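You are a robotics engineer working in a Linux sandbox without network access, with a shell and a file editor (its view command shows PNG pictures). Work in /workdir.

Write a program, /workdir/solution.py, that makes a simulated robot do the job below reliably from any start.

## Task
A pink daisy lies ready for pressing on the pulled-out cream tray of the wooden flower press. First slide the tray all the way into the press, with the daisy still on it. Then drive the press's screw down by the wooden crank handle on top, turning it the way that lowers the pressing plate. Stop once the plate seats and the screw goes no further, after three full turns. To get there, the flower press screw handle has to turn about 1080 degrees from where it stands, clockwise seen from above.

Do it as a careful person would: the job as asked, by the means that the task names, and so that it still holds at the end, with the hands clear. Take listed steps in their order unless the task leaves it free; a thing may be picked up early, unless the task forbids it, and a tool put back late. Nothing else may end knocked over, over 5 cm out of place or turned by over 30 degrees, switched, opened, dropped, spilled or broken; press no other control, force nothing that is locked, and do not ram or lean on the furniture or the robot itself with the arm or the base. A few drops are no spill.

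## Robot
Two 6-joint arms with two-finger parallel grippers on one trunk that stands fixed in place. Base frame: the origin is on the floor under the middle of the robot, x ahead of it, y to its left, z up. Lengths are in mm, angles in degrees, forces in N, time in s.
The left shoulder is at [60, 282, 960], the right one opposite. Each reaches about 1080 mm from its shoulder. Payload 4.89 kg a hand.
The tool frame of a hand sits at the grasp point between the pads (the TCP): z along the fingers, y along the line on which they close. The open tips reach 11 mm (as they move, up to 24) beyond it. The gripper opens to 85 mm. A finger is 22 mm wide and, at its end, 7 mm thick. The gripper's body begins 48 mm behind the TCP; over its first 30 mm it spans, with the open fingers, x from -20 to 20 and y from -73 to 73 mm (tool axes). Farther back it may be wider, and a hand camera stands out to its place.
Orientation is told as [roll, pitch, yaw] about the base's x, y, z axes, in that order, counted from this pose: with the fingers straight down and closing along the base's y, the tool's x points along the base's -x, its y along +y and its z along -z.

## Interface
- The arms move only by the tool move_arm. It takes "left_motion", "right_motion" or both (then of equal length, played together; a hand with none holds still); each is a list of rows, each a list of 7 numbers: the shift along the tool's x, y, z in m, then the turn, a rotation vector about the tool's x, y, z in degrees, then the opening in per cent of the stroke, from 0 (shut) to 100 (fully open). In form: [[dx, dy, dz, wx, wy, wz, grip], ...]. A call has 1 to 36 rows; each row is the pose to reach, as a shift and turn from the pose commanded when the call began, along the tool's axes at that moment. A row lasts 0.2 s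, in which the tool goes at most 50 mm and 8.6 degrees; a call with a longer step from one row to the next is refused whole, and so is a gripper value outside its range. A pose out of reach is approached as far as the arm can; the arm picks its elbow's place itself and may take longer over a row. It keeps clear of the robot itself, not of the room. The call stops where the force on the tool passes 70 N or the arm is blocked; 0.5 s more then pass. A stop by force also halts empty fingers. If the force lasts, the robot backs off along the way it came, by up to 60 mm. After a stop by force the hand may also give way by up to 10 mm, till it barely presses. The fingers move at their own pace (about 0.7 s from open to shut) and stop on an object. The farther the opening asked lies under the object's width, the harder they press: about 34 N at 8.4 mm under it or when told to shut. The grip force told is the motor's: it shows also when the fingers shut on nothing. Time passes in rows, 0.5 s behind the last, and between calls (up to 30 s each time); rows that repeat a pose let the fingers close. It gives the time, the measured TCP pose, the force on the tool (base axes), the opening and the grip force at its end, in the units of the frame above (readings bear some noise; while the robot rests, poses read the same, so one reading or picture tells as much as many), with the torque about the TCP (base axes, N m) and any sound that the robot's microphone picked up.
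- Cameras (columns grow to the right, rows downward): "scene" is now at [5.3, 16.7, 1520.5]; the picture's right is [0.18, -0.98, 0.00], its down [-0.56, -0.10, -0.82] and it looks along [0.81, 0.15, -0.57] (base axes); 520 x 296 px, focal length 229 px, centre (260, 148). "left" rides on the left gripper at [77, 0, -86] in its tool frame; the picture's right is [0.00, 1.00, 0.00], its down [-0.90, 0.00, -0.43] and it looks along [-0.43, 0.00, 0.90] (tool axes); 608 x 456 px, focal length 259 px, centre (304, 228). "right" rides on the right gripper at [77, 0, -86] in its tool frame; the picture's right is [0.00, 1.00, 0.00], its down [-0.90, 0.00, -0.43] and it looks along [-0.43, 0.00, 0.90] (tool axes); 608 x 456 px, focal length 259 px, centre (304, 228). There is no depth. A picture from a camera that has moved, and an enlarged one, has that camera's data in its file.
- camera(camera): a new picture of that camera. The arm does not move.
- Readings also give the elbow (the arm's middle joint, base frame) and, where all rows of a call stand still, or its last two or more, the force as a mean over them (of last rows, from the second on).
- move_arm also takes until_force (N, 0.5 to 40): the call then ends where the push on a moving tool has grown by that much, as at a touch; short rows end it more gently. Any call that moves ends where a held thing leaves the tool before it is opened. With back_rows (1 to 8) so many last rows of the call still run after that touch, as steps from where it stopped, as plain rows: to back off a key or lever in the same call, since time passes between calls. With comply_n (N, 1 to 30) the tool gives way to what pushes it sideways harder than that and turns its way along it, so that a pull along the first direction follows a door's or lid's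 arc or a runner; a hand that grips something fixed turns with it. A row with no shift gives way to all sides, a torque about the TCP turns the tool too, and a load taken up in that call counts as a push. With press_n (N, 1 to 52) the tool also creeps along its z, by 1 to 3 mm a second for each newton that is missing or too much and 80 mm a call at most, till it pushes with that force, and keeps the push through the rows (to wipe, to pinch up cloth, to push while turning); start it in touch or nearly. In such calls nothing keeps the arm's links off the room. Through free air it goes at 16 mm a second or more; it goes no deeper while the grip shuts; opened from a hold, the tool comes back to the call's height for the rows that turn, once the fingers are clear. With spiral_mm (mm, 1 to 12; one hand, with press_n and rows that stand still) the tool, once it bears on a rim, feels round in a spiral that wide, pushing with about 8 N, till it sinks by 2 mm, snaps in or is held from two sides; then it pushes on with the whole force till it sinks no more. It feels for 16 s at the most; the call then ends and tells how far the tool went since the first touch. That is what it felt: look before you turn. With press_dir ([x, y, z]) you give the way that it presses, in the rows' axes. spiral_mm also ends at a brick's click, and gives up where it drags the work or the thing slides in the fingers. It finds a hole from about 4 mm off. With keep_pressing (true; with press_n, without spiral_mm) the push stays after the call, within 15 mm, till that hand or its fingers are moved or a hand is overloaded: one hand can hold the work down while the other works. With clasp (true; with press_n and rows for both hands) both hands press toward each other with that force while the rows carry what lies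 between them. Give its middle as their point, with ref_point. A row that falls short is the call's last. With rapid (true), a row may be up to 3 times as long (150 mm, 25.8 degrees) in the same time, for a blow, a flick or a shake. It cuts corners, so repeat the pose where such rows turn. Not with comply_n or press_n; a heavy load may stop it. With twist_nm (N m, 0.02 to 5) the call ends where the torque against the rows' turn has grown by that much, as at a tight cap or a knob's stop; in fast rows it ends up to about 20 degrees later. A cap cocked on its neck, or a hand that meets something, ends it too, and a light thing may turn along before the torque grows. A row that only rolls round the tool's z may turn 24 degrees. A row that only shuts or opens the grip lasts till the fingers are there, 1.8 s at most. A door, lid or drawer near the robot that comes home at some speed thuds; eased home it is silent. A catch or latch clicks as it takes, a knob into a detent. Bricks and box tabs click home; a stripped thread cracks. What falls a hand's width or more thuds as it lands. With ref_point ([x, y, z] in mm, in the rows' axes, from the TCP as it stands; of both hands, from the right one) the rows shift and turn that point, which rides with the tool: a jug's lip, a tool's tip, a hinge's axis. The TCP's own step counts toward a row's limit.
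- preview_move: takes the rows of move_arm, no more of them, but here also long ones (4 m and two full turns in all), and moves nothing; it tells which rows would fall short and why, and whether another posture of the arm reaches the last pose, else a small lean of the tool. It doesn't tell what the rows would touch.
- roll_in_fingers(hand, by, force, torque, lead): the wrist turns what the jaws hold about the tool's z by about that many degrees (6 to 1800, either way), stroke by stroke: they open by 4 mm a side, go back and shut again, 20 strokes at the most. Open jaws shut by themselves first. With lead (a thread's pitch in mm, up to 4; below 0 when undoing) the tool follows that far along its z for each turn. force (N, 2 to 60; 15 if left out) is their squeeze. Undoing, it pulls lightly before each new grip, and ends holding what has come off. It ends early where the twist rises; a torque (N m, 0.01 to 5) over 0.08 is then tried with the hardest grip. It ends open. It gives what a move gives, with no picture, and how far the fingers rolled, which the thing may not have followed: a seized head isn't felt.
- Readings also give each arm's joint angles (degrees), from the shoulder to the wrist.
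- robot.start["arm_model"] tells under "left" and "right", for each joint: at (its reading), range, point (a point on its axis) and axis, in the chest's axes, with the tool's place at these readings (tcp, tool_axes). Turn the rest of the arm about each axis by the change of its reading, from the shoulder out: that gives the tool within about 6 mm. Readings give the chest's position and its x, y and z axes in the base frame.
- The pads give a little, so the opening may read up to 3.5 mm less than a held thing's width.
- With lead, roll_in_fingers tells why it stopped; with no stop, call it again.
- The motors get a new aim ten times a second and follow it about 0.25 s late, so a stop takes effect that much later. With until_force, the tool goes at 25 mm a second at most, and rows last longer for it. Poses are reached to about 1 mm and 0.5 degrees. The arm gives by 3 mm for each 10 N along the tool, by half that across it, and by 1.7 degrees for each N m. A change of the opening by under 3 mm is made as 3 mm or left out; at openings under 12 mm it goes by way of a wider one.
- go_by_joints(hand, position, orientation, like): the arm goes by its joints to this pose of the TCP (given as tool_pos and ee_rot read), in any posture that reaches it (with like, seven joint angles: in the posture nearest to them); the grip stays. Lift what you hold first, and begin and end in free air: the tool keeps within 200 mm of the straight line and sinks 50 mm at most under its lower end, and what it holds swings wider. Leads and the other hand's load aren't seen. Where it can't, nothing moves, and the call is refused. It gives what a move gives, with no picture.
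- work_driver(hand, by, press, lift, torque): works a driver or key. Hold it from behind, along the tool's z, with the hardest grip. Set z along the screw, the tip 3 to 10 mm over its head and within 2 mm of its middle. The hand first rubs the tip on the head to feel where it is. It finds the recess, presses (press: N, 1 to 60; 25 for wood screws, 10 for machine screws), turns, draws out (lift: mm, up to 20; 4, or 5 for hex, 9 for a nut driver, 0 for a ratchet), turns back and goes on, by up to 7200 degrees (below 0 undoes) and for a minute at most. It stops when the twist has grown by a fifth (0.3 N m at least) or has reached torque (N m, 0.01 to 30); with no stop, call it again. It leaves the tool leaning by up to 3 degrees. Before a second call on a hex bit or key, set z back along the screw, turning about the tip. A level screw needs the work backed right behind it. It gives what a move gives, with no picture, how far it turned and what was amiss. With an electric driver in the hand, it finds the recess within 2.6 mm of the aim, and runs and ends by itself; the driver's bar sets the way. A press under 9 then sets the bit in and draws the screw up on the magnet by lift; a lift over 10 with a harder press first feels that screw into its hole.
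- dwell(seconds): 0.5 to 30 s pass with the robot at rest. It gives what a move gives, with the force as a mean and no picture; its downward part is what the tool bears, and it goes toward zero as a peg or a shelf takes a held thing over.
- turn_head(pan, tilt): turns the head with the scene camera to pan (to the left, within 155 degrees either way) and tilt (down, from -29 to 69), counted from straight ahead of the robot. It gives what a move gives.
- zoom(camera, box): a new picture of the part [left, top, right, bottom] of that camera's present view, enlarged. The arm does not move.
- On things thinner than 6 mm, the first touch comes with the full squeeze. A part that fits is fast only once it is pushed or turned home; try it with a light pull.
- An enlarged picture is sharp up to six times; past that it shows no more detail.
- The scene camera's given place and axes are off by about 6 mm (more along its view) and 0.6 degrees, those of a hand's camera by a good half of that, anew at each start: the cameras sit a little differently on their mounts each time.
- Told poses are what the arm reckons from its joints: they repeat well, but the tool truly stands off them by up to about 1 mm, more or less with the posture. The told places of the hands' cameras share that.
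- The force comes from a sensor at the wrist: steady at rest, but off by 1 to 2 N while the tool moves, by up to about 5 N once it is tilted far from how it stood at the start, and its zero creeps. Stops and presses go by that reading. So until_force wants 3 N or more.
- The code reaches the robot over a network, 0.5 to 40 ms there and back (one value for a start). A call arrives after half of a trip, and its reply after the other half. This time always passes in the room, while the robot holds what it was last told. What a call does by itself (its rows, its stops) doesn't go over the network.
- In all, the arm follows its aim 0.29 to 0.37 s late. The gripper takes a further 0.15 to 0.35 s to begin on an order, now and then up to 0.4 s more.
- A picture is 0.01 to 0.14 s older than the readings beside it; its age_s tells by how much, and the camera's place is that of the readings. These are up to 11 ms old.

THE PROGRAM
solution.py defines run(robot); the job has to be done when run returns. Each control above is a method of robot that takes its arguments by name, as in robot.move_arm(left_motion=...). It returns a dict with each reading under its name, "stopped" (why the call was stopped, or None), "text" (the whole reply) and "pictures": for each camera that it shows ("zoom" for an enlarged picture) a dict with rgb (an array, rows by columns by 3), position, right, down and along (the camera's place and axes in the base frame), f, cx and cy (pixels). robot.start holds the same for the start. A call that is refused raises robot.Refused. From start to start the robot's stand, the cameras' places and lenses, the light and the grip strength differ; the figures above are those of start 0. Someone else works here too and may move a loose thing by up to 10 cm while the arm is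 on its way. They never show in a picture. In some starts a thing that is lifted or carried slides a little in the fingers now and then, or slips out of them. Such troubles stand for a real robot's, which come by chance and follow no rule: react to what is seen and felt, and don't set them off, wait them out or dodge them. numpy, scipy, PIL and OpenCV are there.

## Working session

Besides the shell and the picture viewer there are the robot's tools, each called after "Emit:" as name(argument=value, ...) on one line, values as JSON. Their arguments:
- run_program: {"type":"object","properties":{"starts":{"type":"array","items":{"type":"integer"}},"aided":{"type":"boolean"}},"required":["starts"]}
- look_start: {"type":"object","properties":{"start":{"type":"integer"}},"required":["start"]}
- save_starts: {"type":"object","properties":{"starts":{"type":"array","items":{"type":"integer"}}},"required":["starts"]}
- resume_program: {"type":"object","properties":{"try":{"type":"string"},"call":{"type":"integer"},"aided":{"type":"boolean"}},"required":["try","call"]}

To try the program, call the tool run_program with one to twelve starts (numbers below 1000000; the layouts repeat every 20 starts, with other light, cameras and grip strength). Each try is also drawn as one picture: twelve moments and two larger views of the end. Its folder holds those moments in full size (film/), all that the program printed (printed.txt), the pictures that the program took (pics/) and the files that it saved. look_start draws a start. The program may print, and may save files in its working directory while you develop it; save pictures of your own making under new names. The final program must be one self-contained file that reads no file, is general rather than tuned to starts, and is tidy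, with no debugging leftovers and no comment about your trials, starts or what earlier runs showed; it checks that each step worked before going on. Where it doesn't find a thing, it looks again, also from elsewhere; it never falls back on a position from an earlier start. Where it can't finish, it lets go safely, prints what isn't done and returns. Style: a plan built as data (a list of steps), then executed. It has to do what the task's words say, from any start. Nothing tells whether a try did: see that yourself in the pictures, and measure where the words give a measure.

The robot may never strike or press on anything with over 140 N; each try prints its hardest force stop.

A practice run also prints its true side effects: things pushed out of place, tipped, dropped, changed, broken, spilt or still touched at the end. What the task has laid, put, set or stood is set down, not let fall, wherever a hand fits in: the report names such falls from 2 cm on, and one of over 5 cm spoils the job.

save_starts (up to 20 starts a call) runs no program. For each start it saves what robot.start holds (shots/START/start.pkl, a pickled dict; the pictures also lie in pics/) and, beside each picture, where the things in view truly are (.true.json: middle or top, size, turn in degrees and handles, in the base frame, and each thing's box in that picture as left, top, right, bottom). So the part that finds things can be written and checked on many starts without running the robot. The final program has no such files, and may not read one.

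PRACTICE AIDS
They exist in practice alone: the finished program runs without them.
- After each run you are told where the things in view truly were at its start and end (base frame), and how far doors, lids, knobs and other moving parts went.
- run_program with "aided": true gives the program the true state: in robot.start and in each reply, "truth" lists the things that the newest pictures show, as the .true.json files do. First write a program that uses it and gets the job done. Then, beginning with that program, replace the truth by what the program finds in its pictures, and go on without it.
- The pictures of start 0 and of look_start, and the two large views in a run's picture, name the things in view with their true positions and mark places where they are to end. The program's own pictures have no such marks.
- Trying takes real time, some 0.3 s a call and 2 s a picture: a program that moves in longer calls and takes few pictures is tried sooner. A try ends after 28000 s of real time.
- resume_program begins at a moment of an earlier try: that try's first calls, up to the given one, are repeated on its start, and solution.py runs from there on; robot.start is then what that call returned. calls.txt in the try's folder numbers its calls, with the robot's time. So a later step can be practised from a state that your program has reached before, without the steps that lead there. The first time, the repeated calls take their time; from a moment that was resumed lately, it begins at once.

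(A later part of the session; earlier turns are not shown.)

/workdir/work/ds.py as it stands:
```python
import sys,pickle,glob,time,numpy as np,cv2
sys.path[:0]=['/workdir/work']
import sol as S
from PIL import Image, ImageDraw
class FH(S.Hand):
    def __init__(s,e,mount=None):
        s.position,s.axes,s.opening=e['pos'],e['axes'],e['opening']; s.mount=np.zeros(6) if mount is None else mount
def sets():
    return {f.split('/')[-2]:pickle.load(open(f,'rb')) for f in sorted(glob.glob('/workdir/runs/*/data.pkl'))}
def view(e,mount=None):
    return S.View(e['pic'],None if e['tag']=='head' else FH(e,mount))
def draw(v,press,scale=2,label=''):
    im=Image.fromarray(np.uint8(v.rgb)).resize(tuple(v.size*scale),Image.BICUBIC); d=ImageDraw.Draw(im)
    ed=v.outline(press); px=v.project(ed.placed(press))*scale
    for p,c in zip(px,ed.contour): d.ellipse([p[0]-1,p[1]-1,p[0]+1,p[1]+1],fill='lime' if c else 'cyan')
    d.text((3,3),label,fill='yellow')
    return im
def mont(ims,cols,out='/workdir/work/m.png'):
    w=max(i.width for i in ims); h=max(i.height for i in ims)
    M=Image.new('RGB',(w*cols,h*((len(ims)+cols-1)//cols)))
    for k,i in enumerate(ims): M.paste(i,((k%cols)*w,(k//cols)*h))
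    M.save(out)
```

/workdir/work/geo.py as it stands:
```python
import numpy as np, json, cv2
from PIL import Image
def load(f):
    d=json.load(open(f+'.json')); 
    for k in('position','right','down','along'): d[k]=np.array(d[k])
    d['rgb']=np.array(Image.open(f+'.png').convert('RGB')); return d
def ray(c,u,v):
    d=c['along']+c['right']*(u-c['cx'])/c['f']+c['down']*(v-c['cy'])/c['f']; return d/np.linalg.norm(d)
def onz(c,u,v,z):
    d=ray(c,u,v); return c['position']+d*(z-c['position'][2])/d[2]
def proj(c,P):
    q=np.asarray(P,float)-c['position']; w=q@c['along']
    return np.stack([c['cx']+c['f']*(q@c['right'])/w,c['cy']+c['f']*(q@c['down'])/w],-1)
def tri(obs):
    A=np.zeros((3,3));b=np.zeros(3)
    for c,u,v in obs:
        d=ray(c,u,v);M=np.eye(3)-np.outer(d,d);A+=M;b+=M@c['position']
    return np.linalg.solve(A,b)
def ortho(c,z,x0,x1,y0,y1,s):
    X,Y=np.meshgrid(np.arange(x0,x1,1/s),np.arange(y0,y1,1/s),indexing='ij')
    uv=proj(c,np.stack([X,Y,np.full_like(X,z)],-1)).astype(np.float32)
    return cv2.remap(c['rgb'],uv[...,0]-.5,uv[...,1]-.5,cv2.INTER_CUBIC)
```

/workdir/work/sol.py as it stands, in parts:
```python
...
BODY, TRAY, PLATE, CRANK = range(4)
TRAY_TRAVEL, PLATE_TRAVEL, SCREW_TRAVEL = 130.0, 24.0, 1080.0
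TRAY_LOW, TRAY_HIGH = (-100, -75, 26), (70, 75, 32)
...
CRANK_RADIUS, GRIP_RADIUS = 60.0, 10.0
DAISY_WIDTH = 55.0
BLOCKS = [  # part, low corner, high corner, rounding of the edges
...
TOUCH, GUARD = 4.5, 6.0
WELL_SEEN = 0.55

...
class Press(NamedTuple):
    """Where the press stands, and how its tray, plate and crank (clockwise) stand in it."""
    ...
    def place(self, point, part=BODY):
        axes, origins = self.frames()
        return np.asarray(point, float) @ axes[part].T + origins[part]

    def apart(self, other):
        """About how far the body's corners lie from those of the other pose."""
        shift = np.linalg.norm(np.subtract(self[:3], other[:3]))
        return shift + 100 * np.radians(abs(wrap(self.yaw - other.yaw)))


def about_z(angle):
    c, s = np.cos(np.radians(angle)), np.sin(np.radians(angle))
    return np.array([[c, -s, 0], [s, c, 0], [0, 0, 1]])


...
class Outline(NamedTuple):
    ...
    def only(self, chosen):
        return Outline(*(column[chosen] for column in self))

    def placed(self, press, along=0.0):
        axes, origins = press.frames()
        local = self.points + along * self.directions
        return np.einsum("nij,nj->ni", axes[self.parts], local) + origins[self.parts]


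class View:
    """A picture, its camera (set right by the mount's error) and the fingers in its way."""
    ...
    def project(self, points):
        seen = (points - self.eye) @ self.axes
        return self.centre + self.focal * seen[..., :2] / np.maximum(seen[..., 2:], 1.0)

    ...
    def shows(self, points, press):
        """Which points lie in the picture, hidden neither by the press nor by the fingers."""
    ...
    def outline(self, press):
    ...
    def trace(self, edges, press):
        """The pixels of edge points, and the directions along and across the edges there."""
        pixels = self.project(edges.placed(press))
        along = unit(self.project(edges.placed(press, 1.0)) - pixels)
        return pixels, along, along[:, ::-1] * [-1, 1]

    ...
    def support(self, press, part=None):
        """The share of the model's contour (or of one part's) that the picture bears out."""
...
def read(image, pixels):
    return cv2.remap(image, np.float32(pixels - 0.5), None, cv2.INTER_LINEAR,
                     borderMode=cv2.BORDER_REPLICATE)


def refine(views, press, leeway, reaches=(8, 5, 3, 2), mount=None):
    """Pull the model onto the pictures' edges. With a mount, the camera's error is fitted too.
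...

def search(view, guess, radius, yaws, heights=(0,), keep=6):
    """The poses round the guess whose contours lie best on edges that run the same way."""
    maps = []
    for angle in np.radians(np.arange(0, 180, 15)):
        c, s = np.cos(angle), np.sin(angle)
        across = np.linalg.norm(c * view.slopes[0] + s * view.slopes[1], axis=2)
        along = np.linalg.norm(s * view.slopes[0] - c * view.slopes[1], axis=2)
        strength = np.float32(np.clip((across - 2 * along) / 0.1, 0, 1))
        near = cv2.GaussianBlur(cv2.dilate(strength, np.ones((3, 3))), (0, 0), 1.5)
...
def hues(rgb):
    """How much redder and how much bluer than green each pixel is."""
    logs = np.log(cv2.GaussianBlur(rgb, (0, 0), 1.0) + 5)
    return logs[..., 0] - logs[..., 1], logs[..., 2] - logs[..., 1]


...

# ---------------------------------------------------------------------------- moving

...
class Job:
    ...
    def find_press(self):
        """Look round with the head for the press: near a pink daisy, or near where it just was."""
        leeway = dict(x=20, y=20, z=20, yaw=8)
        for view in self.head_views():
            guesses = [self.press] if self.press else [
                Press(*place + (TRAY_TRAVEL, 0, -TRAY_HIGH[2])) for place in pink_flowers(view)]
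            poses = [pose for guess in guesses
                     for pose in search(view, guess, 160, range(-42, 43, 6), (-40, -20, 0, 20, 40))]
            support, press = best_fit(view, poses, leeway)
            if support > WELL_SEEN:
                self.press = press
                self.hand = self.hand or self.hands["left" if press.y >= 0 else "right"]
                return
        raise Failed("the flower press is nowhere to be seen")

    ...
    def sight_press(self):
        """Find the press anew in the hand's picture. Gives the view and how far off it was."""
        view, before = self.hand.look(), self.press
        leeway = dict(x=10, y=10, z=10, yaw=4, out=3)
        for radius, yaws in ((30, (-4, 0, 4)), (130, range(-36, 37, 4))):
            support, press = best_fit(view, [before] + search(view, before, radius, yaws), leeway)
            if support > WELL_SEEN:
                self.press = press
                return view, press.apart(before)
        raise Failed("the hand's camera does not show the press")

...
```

```bash
cd /workdir/work && cat > t6.py <<'EOF'
from ds import *
from geo import load
np.set_printoptions(suppress=True,linewidth=200)
L=[(d[0]['pic'],d[0]['press'][:2]) for d in sets().values()]
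L+=[(load('/workdir/runs/'+f),tr) for f,tr in [('002_start0/pics/002_zoom',(694,20)),('006_start8/pics/006_zoom',(694,20)),('006_start1/pics/005_zoom',(744,70))]]
ims=[]
for pic,tr in L:
    v=S.View(pic); red,blue=S.hues(v.rgb); pk=red+blue; pk-=np.median(pk)
    c=v.project(np.array([tr[0]-130,tr[1],934.])); i,j=int(c[1]),int(c[0])
    print(tr,'peak',pk[i-15:i+15,j-15:j+15].max().round(2),end=' ')
    for th in (.25,.35):
      mask=np.uint8(pk>th)
      for contour in cv2.findContours(mask, cv2.RETR_EXTERNAL, cv2.CHAIN_APPROX_NONE)[0]:
        rays = v.rays(cv2.convexHull(contour)[:, 0] + 0.5)
        if cv2.contourArea(contour) < 40 or rays[:, 2].max() > -0.2: continue
        flat = np.float32(rays[:, :2] / -rays[:, 2:])*1000
        middle, radius = cv2.minEnclosingCircle(flat)
        rd=cv2.contourArea(flat)/(np.pi*radius**2)
        if rd>.6: print(f'[th{th} round {rd:.2f} width {2*radius*(v.eye[2]-934)/1000:.1f}]',end=' ')
    print()
    ims+= [Image.fromarray(np.uint8(np.clip(pk*255+50,0,255))).convert('RGB')]
mont(ims,3)
EOF
python3 t6.py
```

```text
(794.0, 20.0) peak 0.68 [th0.25 round 0.93 width 51.1] [th0.25 round 0.65 width 156.7] [th0.25 round 0.91 width 49.0] [th0.35 round 0.90 width 48.1] [th0.35 round 0.87 width 45.8] 
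(744.0, 20.0) peak 0.68 [th0.25 round 0.88 width 51.7] [th0.25 round 0.66 width 157.5] [th0.25 round 0.89 width 49.1] [th0.35 round 0.93 width 47.1] [th0.35 round 0.88 width 43.7] 
(694.0, 20.0) peak 0.66 [th0.25 round 0.93 width 50.5] [th0.25 round 0.64 width 155.2] [th0.25 round 0.89 width 47.8] [th0.35 round 0.93 width 46.1] [th0.35 round 0.88 width 43.7] 
(744.0, 70.0) peak 0.7 [th0.25 round 0.89 width 52.5] [th0.25 round 0.65 width 157.3] [th0.25 round 0.86 width 49.3] [th0.35 round 0.93 width 47.4] [th0.35 round 0.91 width 43.8] 
(794.0, 20.0) peak 0.64 [th0.25 round 0.91 width 51.4] [th0.25 round 0.66 width 158.4] [th0.25 round 0.89 width 49.8] [th0.35 round 0.88 width 48.2] [th0.35 round 0.90 width 44.7] 
(744.0, 20.0) peak 0.68 [th0.25 round 0.92 width 52.5] [th0.25 round 0.67 width 159.2] [th0.25 round 0.89 width 50.0] [th0.35 round 0.89 width 49.6] [th0.35 round 0.93 width 44.5] 
(694, 20) peak 0.71 [th0.25 round 0.92 width 55.4] [th0.25 round 0.62 width 159.9] [th0.25 round 0.92 width 51.7] [th0.35 round 0.92 width 52.0] [th0.35 round 0.89 width 49.1] 
(694, 20) peak 0.68 [th0.25 round 0.92 width 53.2] [th0.25 round 0.65 width 153.0] [th0.25 round 0.89 width 51.3] [th0.35 round 0.92 width 50.7] [th0.35 round 0.92 width 47.1] 
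(744, 70) peak 0.7 [th0.25 round 0.92 width 51.5] [th0.25 round 0.65 width 153.0] [th0.25 round 0.87 width 48.9] [th0.35 round 0.93 width 48.1] [th0.35 round 0.93 width 43.9] 
```

View /workdir/work/m.png

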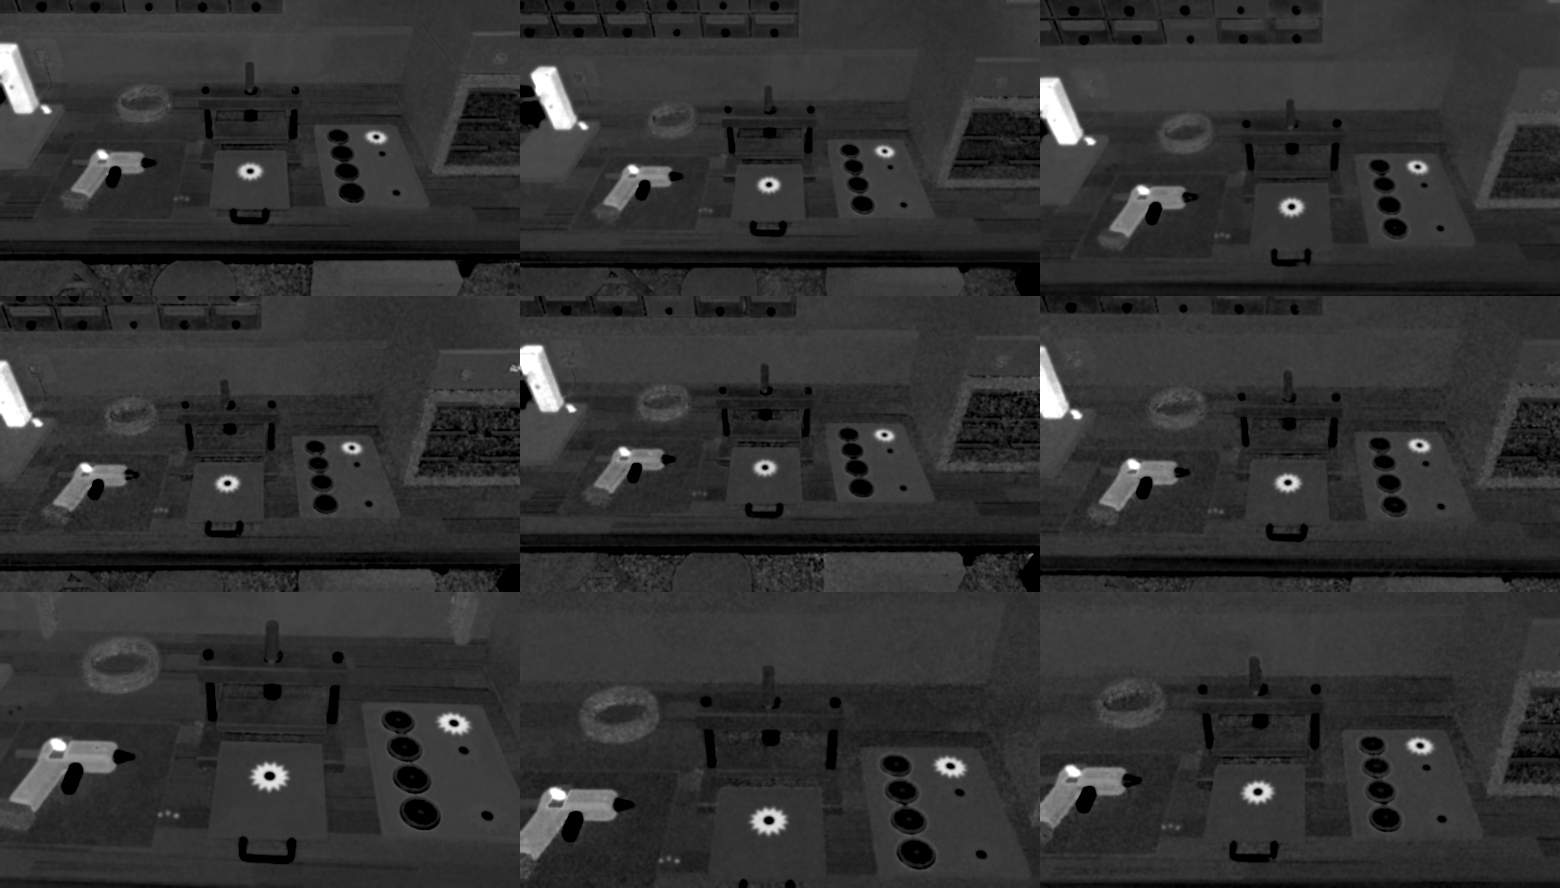

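```bash
cd /workdir/work && python3 - <<'EOF'
s=open('sol.py').read()
a=s.index('def search(view'); b=s.index('# ---------------------------------------------------------------------------- moving')
new='''def search(view, guesses, radius, keep=5):
    """The poses, within the radius of a guess, whose contours lie best on edges that run alike."""
    maps = []
    for angle in np.radians(np.arange(0, 180, 15)):
        c, s = np.cos(angle), np.sin(angle)
        across = np.linalg.norm(c * view.slopes[0] + s * view.slopes[1], axis=2)
        along = np.linalg.norm(s * view.slopes[0] - c * view.slopes[1], axis=2)
        strength = np.float32(np.clip((across - 2 * along) / 0.1, 0, 1))
        near = cv2.GaussianBlur(cv2.dilate(strength, np.ones((3, 3))), (0, 0), 1.5)
        maps.append(np.pad(near - cv2.blur(near, (31, 31)), 1))
    maps = np.array(maps)
    line = np.arange(-radius, radius + 1.0, 5.0)
    shifts = np.array([(x, y, 0) for x in line for y in line if np.hypot(x, y) <= radius])
    scored = []
    for press in guesses:
        edges = view.outline(press)
        edges = edges.only(np.flatnonzero(edges.contour & (edges.parts != CRANK))[::2])
        across = view.trace(edges, press)[2]
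        turned = np.round(np.degrees(np.arctan2(across[:, 1], across[:, 0])) / 15).astype(int) % 12
        pixels = view.project(edges.placed(press) + shifts[:, None])
        pixels = np.clip(pixels + 1, 0, view.size + 1).astype(int)
        scores = maps[turned, pixels[..., 1], pixels[..., 0]].sum(1) / max(len(turned), 60)
        scored += [(scores[i], press._replace(x=press.x + shifts[i, 0], y=press.y + shifts[i, 1]))
                   for i in np.argsort(-scores)[:5]]
    poses = []
    for _, press in sorted(scored, reverse=True):
        if len(poses) < keep and all(press.apart(other) > 12 for other in poses):
            poses.append(press)
    return poses


def best_fit(view, guesses, leeway):
    """The support and the pose of the guess that fits best once it is refined."""
    fits = [refine([view], guess, leeway)[0] for guess in guesses]
    return max(((view.support(press), press) for press in fits), default=(0.0, None))


def scan(view, press, name, part, values):
    """Try one moving part in all its positions and keep the one that the picture bears out."""
    press = max((press._replace(**{name: value}) for value in values),
                key=lambda trial: view.support(trial, part))
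    return refine([view], press, {name: 3.0}, reaches=(3, 2))[0]


def pinkness(rgb):
    """How far red and blue outweigh green; warm or cool light hardly changes that."""
    return np.log(cv2.GaussianBlur(rgb, (0, 0), 1.0) + 5) @ np.float32([1, -2, 1])


def pink_flowers(view):
    """The places of round pink things that lie flat; a daisy's width gives their distance."""
    pink = pinkness(view.rgb)
    mask = np.uint8(pink > np.median(pink) + PINK)
    places = []
    for contour in cv2.findContours(mask, cv2.RETR_EXTERNAL, cv2.CHAIN_APPROX_NONE)[0]:
        rays = view.rays(cv2.convexHull(contour)[:, 0] + 0.5)
        if cv2.contourArea(contour) < 40 or rays[:, 2].max() > -0.2:
            continue
        flat = np.float32(1000 * rays[:, :2] / -rays[:, 2:])
        middle, radius = cv2.minEnclosingCircle(flat)
        depth = 1000 * DAISY_WIDTH / (2 * radius)
        if cv2.contourArea(flat) > 0.72 * np.pi * radius ** 2 and 150 < depth < 1000:
            places.append(view.eye + depth * np.append(np.divide(middle, 1000), -1))
    return places


def presses_under(view, daisy):
    """Poses of a press that would bear this daisy on its tray, a little nearer or farther too."""
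    return [Press(*view.eye + scale * (daisy - view.eye)
                  + about_z(yaw) @ (TRAY_TRAVEL, 0, -TRAY_HIGH[2]), yaw)
            for scale in np.arange(0.88, 1.13, 0.04) for yaw in range(-42, 43, 6)]


def pink_on_tray(view, press):
    """The area, in square mm, that shows pink on the tray's top."""
    x, y = (np.arange(low + 4.0, high - 4.0) for low, high in zip(TRAY_LOW[:2], TRAY_HIGH[:2]))
    grid = np.stack(np.meshgrid(x, y, TRAY_HIGH[2] + 1.0), -1)[:, :, 0]
    points = press.place(grid, TRAY)
    shown = view.shows(points.reshape(-1, 3), press).reshape(grid.shape[:2])
    pink = read(pinkness(view.rgb), view.project(points))[shown]
    return int(np.sum(pink > np.median(pink) + PINK)) if len(pink) else 0


'''
s=s[:a]+new+s[b:]
s=s.replace("DAISY_WIDTH = 55.0","DAISY_WIDTH = 52.0")
s=s.replace("WELL_SEEN = 0.55","WELL_SEEN, PINK = 0.75, 0.25")
s=s.replace('''    def apart(self, other):''','''    def swung(self, angles):
        return [self._replace(yaw=self.yaw + angle) for angle in angles]

    def apart(self, other):''')
a=s.index('            guesses = [self.press] if self.press else ['); b=s.index('            support, press = best_fit(view, poses, leeway)')
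s=s[:a]+'''            if self.press:
                poses = search(view, self.press.swung(range(-42, 43, 6)), 160)
            else:
                poses = [pose for daisy in pink_flowers(view)
                         for pose in search(view, presses_under(view, daisy), 70)]
'''+s[b:]
s=s.replace("[before] + search(view, before, radius, yaws)","[before] + search(view, before.swung(yaws), radius)")
open('sol.py','w').write(s)
EOF
cat > t7.py <<'EOF'
from ds import *
from geo import load
np.set_printoptions(suppress=True,linewidth=200)
L=[(d[0]['pic'],d[0]['press'][:2]) for d in sets().values()]
L+=[(load('/workdir/runs/'+f),tr) for f,tr in [('002_start0/pics/002_zoom',(694,20)),('006_start8/pics/006_zoom',(694,20)),('006_start1/pics/005_zoom',(744,70))]]
for pic,tr in L:
    v=S.View(pic); t=time.time(); T=S.Press(*tr,900)
    for d in S.pink_flowers(v):
        ps=S.search(v,S.presses_under(v,d),70)
        rs=[S.refine([v],q,dict(x=20,y=20,z=20,yaw=8))[0] for q in ps]
        print(tr,np.round(d),' '.join(f'{v.support(r):.2f}/{r.apart(T):.0f}' for r in rs))
    print('   t',round(time.time()-t,2))
EOF
python3 t7.py
```

```text
(794.0, 20.0) [684.  21. 923.] 0.98/10 0.98/9 0.98/12 0.71/52 0.98/10
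(794.0, 20.0) [ 835. -278.  899.] 0.42/426 0.38/268 0.44/241 0.41/217 0.39/288
   t 2.82
(744.0, 20.0) [621.  24. 931.] 0.98/7 0.98/6 0.98/9 0.98/9 0.98/8
(744.0, 20.0) [ 781. -275.  899.] 0.42/413 0.43/238 0.42/419 0.38/376 0.37/411
   t 2.56
(694.0, 20.0) [571.  17. 917.] 0.96/7 0.96/7 0.96/7 0.62/48 0.96/7
(694.0, 20.0) [ 737. -287.  883.] 0.41/424 0.42/398 0.39/424 0.40/415 0.40/402
   t 2.46
(744.0, 70.0) [608.  69. 939.] 0.96/1 0.96/3 0.96/2 0.96/1 0.96/5
(744.0, 70.0) [ 774. -229.  903.] 0.42/409 0.42/398 0.42/249 0.40/268 0.39/408
   t 2.48
(794.0, 20.0) [673.  31. 927.] 0.97/12 0.97/13 0.97/12 0.97/12 0.97/13
(794.0, 20.0) [ 815. -262.  909.] 0.44/230 0.39/248 0.42/208 0.41/214 0.41/265
   t 2.49
(744.0, 20.0) [618.  24. 939.] 0.97/9 0.97/9 0.97/10 0.96/10 0.97/9
(744.0, 20.0) [ 774. -271.  910.] 0.44/239 0.41/407 0.37/217 0.42/402 0.39/263
   t 2.42
(694, 20) [529.  11. 970.] 0.98/10 0.98/11 0.57/72 0.60/32 0.98/10
(694, 20) [ 689. -277.  931.] 0.45/384 0.39/250 0.42/366 0.46/375 0.36/230
   t 2.36
(694, 20) [550.  15. 947.] 0.98/8 0.98/8 0.98/8 0.98/8 0.56/54
(694, 20) [ 689. -273.  926.] 0.37/247 0.35/269 0.37/251 0.34/223 0.38/376
   t 2.36
(744, 70) [619.  68. 929.] 0.95/19 0.95/20 0.95/20 0.52/21 0.95/19
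(744, 70) [ 776. -224.  898.] 0.38/415 0.38/246 0.42/344 0.40/404 0.36/268
   t 2.42
```

```bash
cd /workdir/work && cat > t8.py <<'EOF'
from ds import *
np.set_printoptions(suppress=True,linewidth=200)
rng=np.random.default_rng(0)
for n,d in sets().items():
    tr=S.Press(*d[1]['press']); vs=[view(e) for e in d[1:4]]
    p,m=S.refine(vs,tr,dict(x=20,y=20,z=20,yaw=4,out=3),(8,6,4,3,2,2),np.zeros(6))
    print(n)
    for e in d[1:]:
        v=view(e,m); t=S.Press(*e['press']); q=S.refine([v],t,dict(x=10,y=10,z=10,yaw=4,out=3))[0]
        line=f"  {e['tag']:6s}"
        for name,part,vals,far in (('out',S.TRAY,np.arange(0,131,2),6),('turn',S.CRANK,t.turn+np.arange(-179,180,2),12),('drop',S.PLATE,np.arange(0,25),6)):
            sc=np.array([v.support(q._replace(**{name:x}),part) for x in vals]); r=S.scan(v,q,name,part,vals)
            wrong=sc[np.abs(vals-getattr(t,name))>far].max()
            line+=f" | {name} err {getattr(r,name)-getattr(t,name):6.1f} sup {v.support(r,part):.2f} wrong {wrong:.2f}"
        print(line,'| pink',S.pink_on_tray(v,q))
EOF
time python3 t8.py
```

```text
007_start2
  side   | out err    1.3 sup 0.99 wrong 0.70 | turn err    0.5 sup 0.98 wrong 0.63 | drop err   -1.5 sup 0.90 wrong 0.46 | pink 1746
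  top    | out err    0.0 sup 0.99 wrong 0.77 | turn err   -0.2 sup 0.98 wrong 0.49 | drop err    0.1 sup 0.93 wrong 0.70 | pink 1747
  low    | out err   -0.7 sup 0.98 wrong 0.91 | turn err -179.0 sup 0.00 wrong 0.00 | drop err   -0.3 sup 0.98 wrong 0.47 | pink 1736
  under  | out err    0.3 sup 0.96 wrong 0.78 | turn err -179.0 sup 0.00 wrong 0.00 | drop err   -0.6 sup 0.98 wrong 0.58 | pink 1285
  above  | out err    0.4 sup 0.99 wrong 0.67 | turn err   -0.3 sup 0.92 wrong 0.46 | drop err    0.0 sup 0.93 wrong 0.69 | pink 0
  hover  | out err    0.5 sup 0.99 wrong 0.71 | turn err   -0.2 sup 0.99 wrong 0.45 | drop err   -0.2 sup 0.89 wrong 0.39 | pink 0
  held   | out err    0.4 sup 0.99 wrong 0.80 | turn err  148.8 sup 0.48 wrong 0.48 | drop err   -0.5 sup 0.92 wrong 0.34 | pink 0
  stroke | out err    0.9 sup 0.98 wrong 0.59 | turn err   -0.1 sup 0.96 wrong 0.64 | drop err   -0.6 sup 0.90 wrong 0.23 | pink 0
  stroke | out err    0.3 sup 1.00 wrong 0.66 | turn err   -0.2 sup 0.98 wrong 0.52 | drop err    0.2 sup 0.87 wrong 0.65 | pink 0
  stroke | out err    0.4 sup 0.99 wrong 0.71 | turn err   -0.2 sup 0.98 wrong 0.52 | drop err   -1.7 sup 0.76 wrong 0.57 | pink 0
  stroke | out err    0.4 sup 0.99 wrong 0.57 | turn err   18.9 sup 0.65 wrong 0.66 | drop err   -0.7 sup 0.92 wrong 0.80 | pink 0
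  end    | out err    0.4 sup 0.99 wrong 0.63 | turn err   -0.4 sup 0.89 wrong 0.46 | drop err   -1.1 sup 0.94 wrong 0.83 | pink 0
007_start3
  side   | out err    1.4 sup 0.99 wrong 0.69 | turn err    0.1 sup 0.99 wrong 0.55 | drop err   -1.0 sup 0.82 wrong 0.51 | pink 1783
  top    | out err    0.6 sup 1.00 wrong 0.75 | turn err    0.1 sup 0.99 wrong 0.48 | drop err   -0.3 sup 0.94 wrong 0.69 | pink 1813
  low    | out err   -0.3 sup 0.96 wrong 0.87 | turn err -179.0 sup 0.00 wrong 0.00 | drop err   -0.7 sup 0.98 wrong 0.61 | pink 1840
  under  | out err   -0.3 sup 0.88 wrong 0.78 | turn err -179.0 sup 0.00 wrong 0.00 | drop err   -0.9 sup 0.98 wrong 0.57 | pink 1681
  above  | out err    0.4 sup 1.00 wrong 0.65 | turn err    0.0 sup 0.98 wrong 0.45 | drop err   -0.3 sup 0.98 wrong 0.73 | pink 0
  hover  | out err    0.4 sup 1.00 wrong 0.73 | turn err    0.3 sup 0.98 wrong 0.50 | drop err   -0.2 sup 0.94 wrong 0.46 | pink 0
  held   | out err   -0.1 sup 0.99 wrong 0.84 | turn err  -56.6 sup 0.51 wrong 0.51 | drop err   -0.3 sup 0.92 wrong 0.46 | pink 0
  stroke | out err    1.1 sup 0.97 wrong 0.58 | turn err    0.3 sup 0.98 wrong 0.62 | drop err   -0.6 sup 0.94 wrong 0.34 | pink 0
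  stroke | out err    0.2 sup 1.00 wrong 0.73 | turn err   -0.2 sup 1.00 wrong 0.56 | drop err    0.5 sup 0.93 wrong 0.48 | pink 0
  stroke | out err    0.9 sup 0.97 wrong 0.70 | turn err   -0.5 sup 0.91 wrong 0.58 | drop err    0.1 sup 0.83 wrong 0.56 | pink 0
  stroke | out err    0.1 sup 1.00 wrong 0.60 | turn err   19.3 sup 0.66 wrong 0.66 | drop err   -0.5 sup 0.93 wrong 0.81 | pink 0
  end    | out err    0.2 sup 0.99 wrong 0.62 | turn err    0.1 sup 0.93 wrong 0.45 | drop err   -0.7 sup 0.92 wrong 0.78 | pink 0
007_start4
  side   | out err    1.3 sup 0.99 wrong 0.69 | turn err    0.0 sup 0.98 wrong 0.60 | drop err   -0.9 sup 0.92 wrong 0.60 | pink 1766
  top    | out err    0.6 sup 1.00 wrong 0.75 | turn err    0.2 sup 0.98 wrong 0.52 | drop err   -0.4 sup 0.98 wrong 0.74 | pink 1779
  low    | out err   -0.3 sup 0.98 wrong 0.89 | turn err -179.0 sup 0.00 wrong 0.00 | drop err   -0.4 sup 0.99 wrong 0.65 | pink 1786
  under  | out err   -0.4 sup 0.97 wrong 0.91 | turn err -179.0 sup 0.00 wrong 0.00 | drop err   -0.9 sup 0.98 wrong 0.60 | pink 1554
  above  | out err   -0.1 sup 0.99 wrong 0.66 | turn err    0.3 sup 0.96 wrong 0.46 | drop err   -0.4 sup 0.94 wrong 0.55 | pink 0
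  hover  | out err    0.2 sup 0.99 wrong 0.72 | turn err    0.1 sup 1.00 wrong 0.46 | drop err   -0.7 sup 0.94 wrong 0.47 | pink 0
  held   | out err    0.2 sup 0.98 wrong 0.81 | turn err  147.3 sup 0.55 wrong 0.54 | drop err   -0.6 sup 0.96 wrong 0.32 | pink 0
  stroke | out err    1.3 sup 0.97 wrong 0.57 | turn err    0.6 sup 0.96 wrong 0.62 | drop err   -0.5 sup 0.93 wrong 0.33 | pink 0
  stroke | out err    0.7 sup 0.98 wrong 0.71 | turn err   -0.3 sup 0.98 wrong 0.60 | drop err    0.2 sup 0.89 wrong 0.79 | pink 0
  stroke | out err    0.4 sup 1.00 wrong 0.69 | turn err   -0.3 sup 0.93 wrong 0.62 | drop err   -0.4 sup 0.84 wrong 0.58 | pink 0
  stroke | out err    0.3 sup 0.99 wrong 0.60 | turn err   19.3 sup 0.67 wrong 0.62 | drop err   -0.5 sup 0.92 wrong 0.92 | pink 0
  end    | out err    0.2 sup 1.00 wrong 0.65 | turn err    0.2 sup 0.98 wrong 0.48 | drop err   -0.7 sup 1.00 wrong 0.82 | pink 0
007_start5
  side   | out err    0.4 sup 0.99 wrong 0.70 | turn err    0.1 sup 0.96 wrong 0.58 | drop err   -0.9 sup 0.91 wrong 0.58 | pink 1748
  top    | out err   -0.3 sup 1.00 wrong 0.79 | turn err    0.0 sup 0.93 wrong 0.46 | drop err    0.2 sup 0.95 wrong 0.74 | pink 1765
  low    | out err    0.3 sup 0.97 wrong 0.80 | turn err -179.0 sup 0.00 wrong 0.00 | drop err   -0.2 sup 0.99 wrong 0.59 | pink 1767
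  under  | out err    0.4 sup 0.88 wrong 0.75 | turn err -179.0 sup 0.00 wrong 0.00 | drop err   -0.6 sup 0.98 wrong 0.59 | pink 1700
  above  | out err   -0.1 sup 1.00 wrong 0.63 | turn err   -0.1 sup 0.95 wrong 0.43 | drop err   -0.6 sup 0.96 wrong 0.63 | pink 0
  hover  | out err    0.0 sup 0.99 wrong 0.73 | turn err   -0.2 sup 0.94 wrong 0.51 | drop err   -0.8 sup 0.92 wrong 0.41 | pink 0
  held   | out err    0.2 sup 1.00 wrong 0.84 | turn err   19.5 sup 0.51 wrong 0.48 | drop err   -0.2 sup 0.93 wrong 0.33 | pink 0
  stroke | out err    1.4 sup 0.97 wrong 0.55 | turn err    0.2 sup 0.96 wrong 0.61 | drop err   -0.4 sup 0.92 wrong 0.22 | pink 0
  stroke | out err   -0.0 sup 0.99 wrong 0.63 | turn err   -0.3 sup 0.96 wrong 0.50 | drop err   14.8 sup 0.73 wrong 0.73 | pink 0
  stroke | out err    0.5 sup 0.99 wrong 0.62 | turn err   -0.4 sup 0.88 wrong 0.55 | drop err    1.0 sup 0.72 wrong 0.55 | pink 0
  stroke | out err    0.3 sup 1.00 wrong 0.59 | turn err   19.0 sup 0.78 wrong 0.77 | drop err   -0.7 sup 0.94 wrong 0.77 | pink 0
  end    | out err   -0.2 sup 1.00 wrong 0.60 | turn err   -0.1 sup 0.90 wrong 0.46 | drop err   -1.7 sup 0.95 wrong 0.78 | pink 0
007_start6
  side   | out err    0.4 sup 0.98 wrong 0.72 | turn err   -1.3 sup 0.95 wrong 0.61 | drop err   -1.3 sup 0.90 wrong 0.47 | pink 1713
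  top    | out err    0.2 sup 0.99 wrong 0.74 | turn err    0.0 sup 0.94 wrong 0.43 | drop err    0.0 sup 0.92 wrong 0.68 | pink 1741
  low    | out err   -0.1 sup 0.96 wrong 0.90 | turn err -179.0 sup 0.00 wrong 0.00 | drop err   -0.1 sup 0.99 wrong 0.57 | pink 1427
  under  | out err   -0.4 sup 0.91 wrong 0.84 | turn err -179.0 sup 0.00 wrong 0.00 | drop err   -0.1 sup 0.96 wrong 0.45 | pink 1307
  above  | out err    0.6 sup 0.99 wrong 0.65 | turn err   -0.3 sup 0.88 wrong 0.42 | drop err   -0.5 sup 0.93 wrong 0.65 | pink 0
  hover  | out err    0.3 sup 0.98 wrong 0.71 | turn err   -0.4 sup 0.92 wrong 0.48 | drop err   -0.3 sup 0.87 wrong 0.35 | pink 0
  held   | out err    0.6 sup 1.00 wrong 0.82 | turn err   19.1 sup 0.53 wrong 0.54 | drop err   -0.5 sup 0.90 wrong 0.36 | pink 0
  stroke | out err    0.3 sup 0.99 wrong 0.59 | turn err   -0.6 sup 1.00 wrong 0.56 | drop err   -0.6 sup 0.92 wrong 0.22 | pink 0
  stroke | out err   -0.0 sup 0.99 wrong 0.62 | turn err   -0.0 sup 0.99 wrong 0.61 | drop err   -0.0 sup 0.89 wrong 0.37 | pink 0
  stroke | out err    0.0 sup 0.98 wrong 0.64 | turn err   -0.1 sup 0.96 wrong 0.62 | drop err    0.5 sup 0.65 wrong 0.49 | pink 0
  stroke | out err    0.4 sup 0.99 wrong 0.57 | turn err   19.0 sup 0.68 wrong 0.68 | drop err   -0.5 sup 0.91 wrong 0.72 | pink 0
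  end    | out err    0.5 sup 0.99 wrong 0.60 | turn err   -0.3 sup 0.89 wrong 0.47 | drop err   -1.3 sup 0.92 wrong 0.77 | pink 0
007_start7
  side   | out err    1.4 sup 0.99 wrong 0.69 | turn err   -0.1 sup 0.94 wrong 0.55 | drop err   -1.1 sup 0.91 wrong 0.53 | pink 1729
  top    | out err   -0.1 sup 0.99 wrong 0.77 | turn err    0.1 sup 0.97 wrong 0.47 | drop err   -0.4 sup 0.91 wrong 0.72 | pink 1731
  low    | out err    0.0 sup 0.95 wrong 0.86 | turn err -179.0 sup 0.00 wrong 0.00 | drop err   -0.2 sup 0.99 wrong 0.61 | pink 1776
  under  | out err    1.2 sup 0.85 wrong 0.71 | turn err -179.0 sup 0.00 wrong 0.00 | drop err   -0.5 sup 0.96 wrong 0.46 | pink 1313
  above  | out err    0.4 sup 0.98 wrong 0.63 | turn err    0.0 sup 0.87 wrong 0.45 | drop err   -0.3 sup 0.91 wrong 0.50 | pink 0
  hover  | out err    0.2 sup 0.99 wrong 0.71 | turn err   -0.1 sup 0.90 wrong 0.43 | drop err   -0.4 sup 0.89 wrong 0.30 | pink 0
  held   | out err    0.2 sup 1.00 wrong 0.81 | turn err   19.4 sup 0.53 wrong 0.52 | drop err   -0.6 sup 0.88 wrong 0.24 | pink 0
  stroke | out err    1.3 sup 0.98 wrong 0.56 | turn err -136.7 sup 0.66 wrong 0.68 | drop err   -0.8 sup 0.80 wrong 0.17 | pink 0
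  stroke | out err    1.1 sup 0.99 wrong 0.57 | turn err   -0.2 sup 0.76 wrong 0.53 | drop err    0.2 sup 0.86 wrong 0.62 | pink 0
  stroke | out err    0.9 sup 0.99 wrong 0.57 | turn err   -0.3 sup 0.74 wrong 0.56 | drop err    3.2 sup 0.74 wrong 0.47 | pink 0
  stroke | out err    0.3 sup 1.00 wrong 0.58 | turn err   18.9 sup 0.75 wrong 0.76 | drop err   -1.0 sup 0.93 wrong 0.72 | pink 0
  end    | out err    0.3 sup 1.00 wrong 0.61 | turn err    0.0 sup 0.87 wrong 0.42 | drop err   -1.8 sup 0.94 wrong 0.76 | pink 0
real	1m50.286s
user	1m50.178s
sys	0m0.150s
```

```bash
cd /workdir && python3 - <<'EOF'
import json,pickle,numpy as np
t=json.load(open('shots/0/pics/000_scene.true.json'))
for x in (t if isinstance(t,list) else t.get('things',t)):
    if 'press' in x['name'] or 'pink' in x['name']: print(x)
for s in range(20):
    d=pickle.load(open(f'shots/{s}/start.pkl','rb'))
    print(s,d['left_tool_pos'],d['left_ee_rot'],d['right_tool_pos'],d['right_ee_rot'],d['chest position'] if 'chest position' in d else '')
print(d.keys()); print(d['arm_model']['left']['point'][0])
EOF
cat runs/007_start5/printed.txt | tail -20; ls runs/007_start5
```

```text
{'name': 'flower press blotter tray', 'centre': [544.0, 20.0, 929.0], 'handles': [[434.0, 20.0, 929.0]], 'moves': 'slides', 'axis': [-1.0, 0.0, 0.0], 'now': 130.0, 'shut_open': [0.0, 130.0], 'box': [265, 180, 314, 232]}
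{'name': 'flower press screw handle', 'centre': [651.0, 20.0, 1102.0], 'handles': [[634.0, 20.0, 1116.0]], 'moves': 'turns', 'axis': [0.0, 0.0, -1.0], 'pivot': [694.0, 20.0, 1071.0], 'now': 0.0, 'shut_open': [0.0, 1080.0], 'box': [293, 132, 301, 150]}
{'name': 'pink daisy', 'centre': [564.0, 20.0, 934.0], 'size': [55.0, 55.0, 4.0], 'yaw': -180.0, 'tilt': 0, 'foot_top_z': [932.0, 936.0], 'box': [284, 190, 299, 203]}
{'name': 'flower press platen', 'centre': [694.0, 20.0, 967.0], 'moves': 'slides', 'axis': [0.0, 0.0, -1.0], 'now': 0.0, 'shut_open': [0.0, 24.0], 'box': [271, 157, 316, 181]}
{'name': 'flower press', 'centre': [694.0, 20.0, 977.0], 'size': [220.0, 180.0, 155.0], 'yaw': -90.0, 'tilt': 0, 'foot_top_z': [900.0, 1055.0], 'box': [262, 142, 328, 198]}
0 [482.2, 285.5, 1225.7] [0.0, 0.0, 0.0] [352.0, -163.3, 1311.8] [0.1, 0.1, 0.0] [-0.0, 0.0, 959.9]
1 [352.9, 160.7, 1322.6] [0.0, 0.0, -0.1] [371.2, -113.0, 1259.2] [0.0, 0.0, -0.1] [-0.1, 0.0, 959.9]
2 [353.4, 160.2, 1323.0] [0.0, 0.0, 0.0] [371.0, -113.0, 1302.1] [0.2, 0.1, 0.1] [0.1, -0.0, 960.1]
3 [363.3, 136.2, 1275.0] [0.0, 0.0, 0.0] [438.0, -182.3, 1259.3] [0.0, 0.0, -0.1] [-0.0, -0.1, 960.0]
4 [441.2, 174.3, 1225.9] [0.0, 0.0, 0.0] [373.8, -104.1, 1292.3] [0.0, 0.0, 0.0] [0.0, 0.0, 960.0]
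5 [332.8, 200.0, 1318.9] [0.0, -0.1, -0.1] [376.3, -94.5, 1275.0] [0.1, 0.0, -0.1] [-0.0, 0.1, 960.0]
6 [358.1, 149.0, 1281.4] [0.0, 0.0, -0.2] [455.3, -133.5, 1226.5] [0.0, -0.1, 0.0] [-0.0, -0.1, 959.9]
7 [445.5, 164.2, 1226.2] [0.0, 0.0, 0.0] [502.8, -248.4, 1226.2] [0.1, -0.1, -0.1] [-0.0, 0.2, 960.1]
8 [355.0, 155.9, 1283.5] [0.0, 0.0, -0.1] [512.6, -226.9, 1225.9] [0.0, -0.1, -0.1] [0.1, 0.0, 960.0]
9 [334.5, 196.3, 1320.6] [0.0, 0.0, 0.0] [379.8, -80.6, 1303.5] [0.0, 0.0, 0.0] [-0.0, -0.1, 960.0]
10 [339.8, 187.7, 1305.7] [0.0, 0.1, 0.1] [362.1, -141.0, 1328.2] [0.2, 0.1, -0.1] [-0.0, -0.1, 960.0]
11 [353.6, 159.9, 1291.9] [0.0, 0.0, 0.0] [372.0, -110.5, 1262.5] [0.0, 0.0, -0.1] [-0.2, 0.2, 960.0]
12 [341.5, 185.3, 1291.5] [0.0, 0.0, 0.0] [362.7, -137.6, 1323.0] [0.0, 0.0, 0.0] [0.0, -0.0, 960.0]
13 [319.3, 220.8, 1346.0] [0.0, -0.1, 0.0] [371.0, -114.6, 1306.0] [0.0, 0.1, 0.0] [-0.1, 0.1, 960.0]
14 [499.5, 254.1, 1225.8] [-0.1, 0.1, 0.0] [358.4, -148.8, 1279.7] [0.2, 0.0, 0.0] [-0.0, 0.0, 960.2]
15 [364.2, 133.5, 1305.8] [0.0, 0.0, 0.0] [347.1, -172.8, 1307.9] [0.1, 0.0, 0.0] [0.0, 0.0, 960.1]
16 [363.2, 135.9, 1282.2] [0.0, 0.2, 0.0] [447.2, -158.6, 1226.5] [0.0, -0.1, 0.0] [0.1, 0.0, 960.1]
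17 [413.6, 232.4, 1265.0] [0.0, 0.0, -0.1] [355.0, -156.0, 1280.2] [0.1, 0.1, 0.0] [-0.0, 0.1, 960.1]
18 [511.7, 229.0, 1226.1] [0.0, 0.0, 0.0] [357.3, -150.8, 1272.2] [0.2, 0.0, 0.0] [-0.1, 0.1, 960.0]
19 [430.7, 199.1, 1261.6] [0.0, 0.0, 0.0] [510.1, -231.0, 1226.3] [0.1, -0.1, 0.0] [-0.1, -0.0, 959.9]
dict_keys(['stopped', 'text', 't', 'left_tool_pos', 'left_ee_rot', 'left_force', 'left_wrist_torque', 'left_width', 'left_grip_force', 'left_joint angles', 'left_elbow', 'right_tool_pos', 'right_ee_rot', 'right_force', 'right_wrist_torque', 'right_width', 'right_grip_force', 'right_joint angles', 'right_elbow', 'chest position', 'chest axes', 'head pan, tilt', 'pictures', 'arm_model'])
[60.0, 420.0, 0.0]
top [744.0, 70.0, 900.0, -0.0, 130.0, 0.0, 0.0] [614.0, 70.0, 934.0]
low [744.0, 70.0, 900.0, -0.0, 130.0, 0.0, 0.0] [614.0, 70.0, 934.0]
under [744.0, 70.0, 900.0, -0.0, 0.0, 0.0, 0.0] [745.0, 70.0, 934.0]
above [744.0, 70.0, 900.0, -0.0, 0.0, 0.0, 0.0] [745.0, 70.0, 934.0]
tilt 25.0
hover [744.0, 70.0, 900.0, -0.0, 0.0, 0.0, 0.0] [745.0, 70.0, 934.0]
held [744.0, 70.0, 900.0, -0.0, 0.0, 0.0, 0.0] [745.0, 70.0, 934.0]
False 116.56505117707798
stroke [744.0, 70.0, 900.0, -0.0, 0.0, 2.4, 108.9] [745.0, 70.0, 934.0]
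False 296.4801056803639
stroke [744.0, 70.0, 900.0, -0.0, 0.0, 6.3, 289.2] [745.0, 70.0, 934.0]
False 477.45756901580603
False 657.7674846814608
False 836.5221971988963
False 1016.7756964762334
stroke [744.0, 70.0, 900.0, -0.0, 0.0, 22.0, 1009.6] [745.0, 70.0, 934.0]
False 1059.4216128905318
stroke [744.0, 70.0, 900.0, -0.0, 0.0, 22.9, 1053.1] [745.0, 70.0, 934.0]
1085.2206512306238
end [744.0, 70.0, 900.0, -0.0, -0.0, 23.5, 1079.0] [745.0, 70.0, 934.0]
calls.txt
data.pkl
film
film.png
pics
printed.txt
solution.py
```

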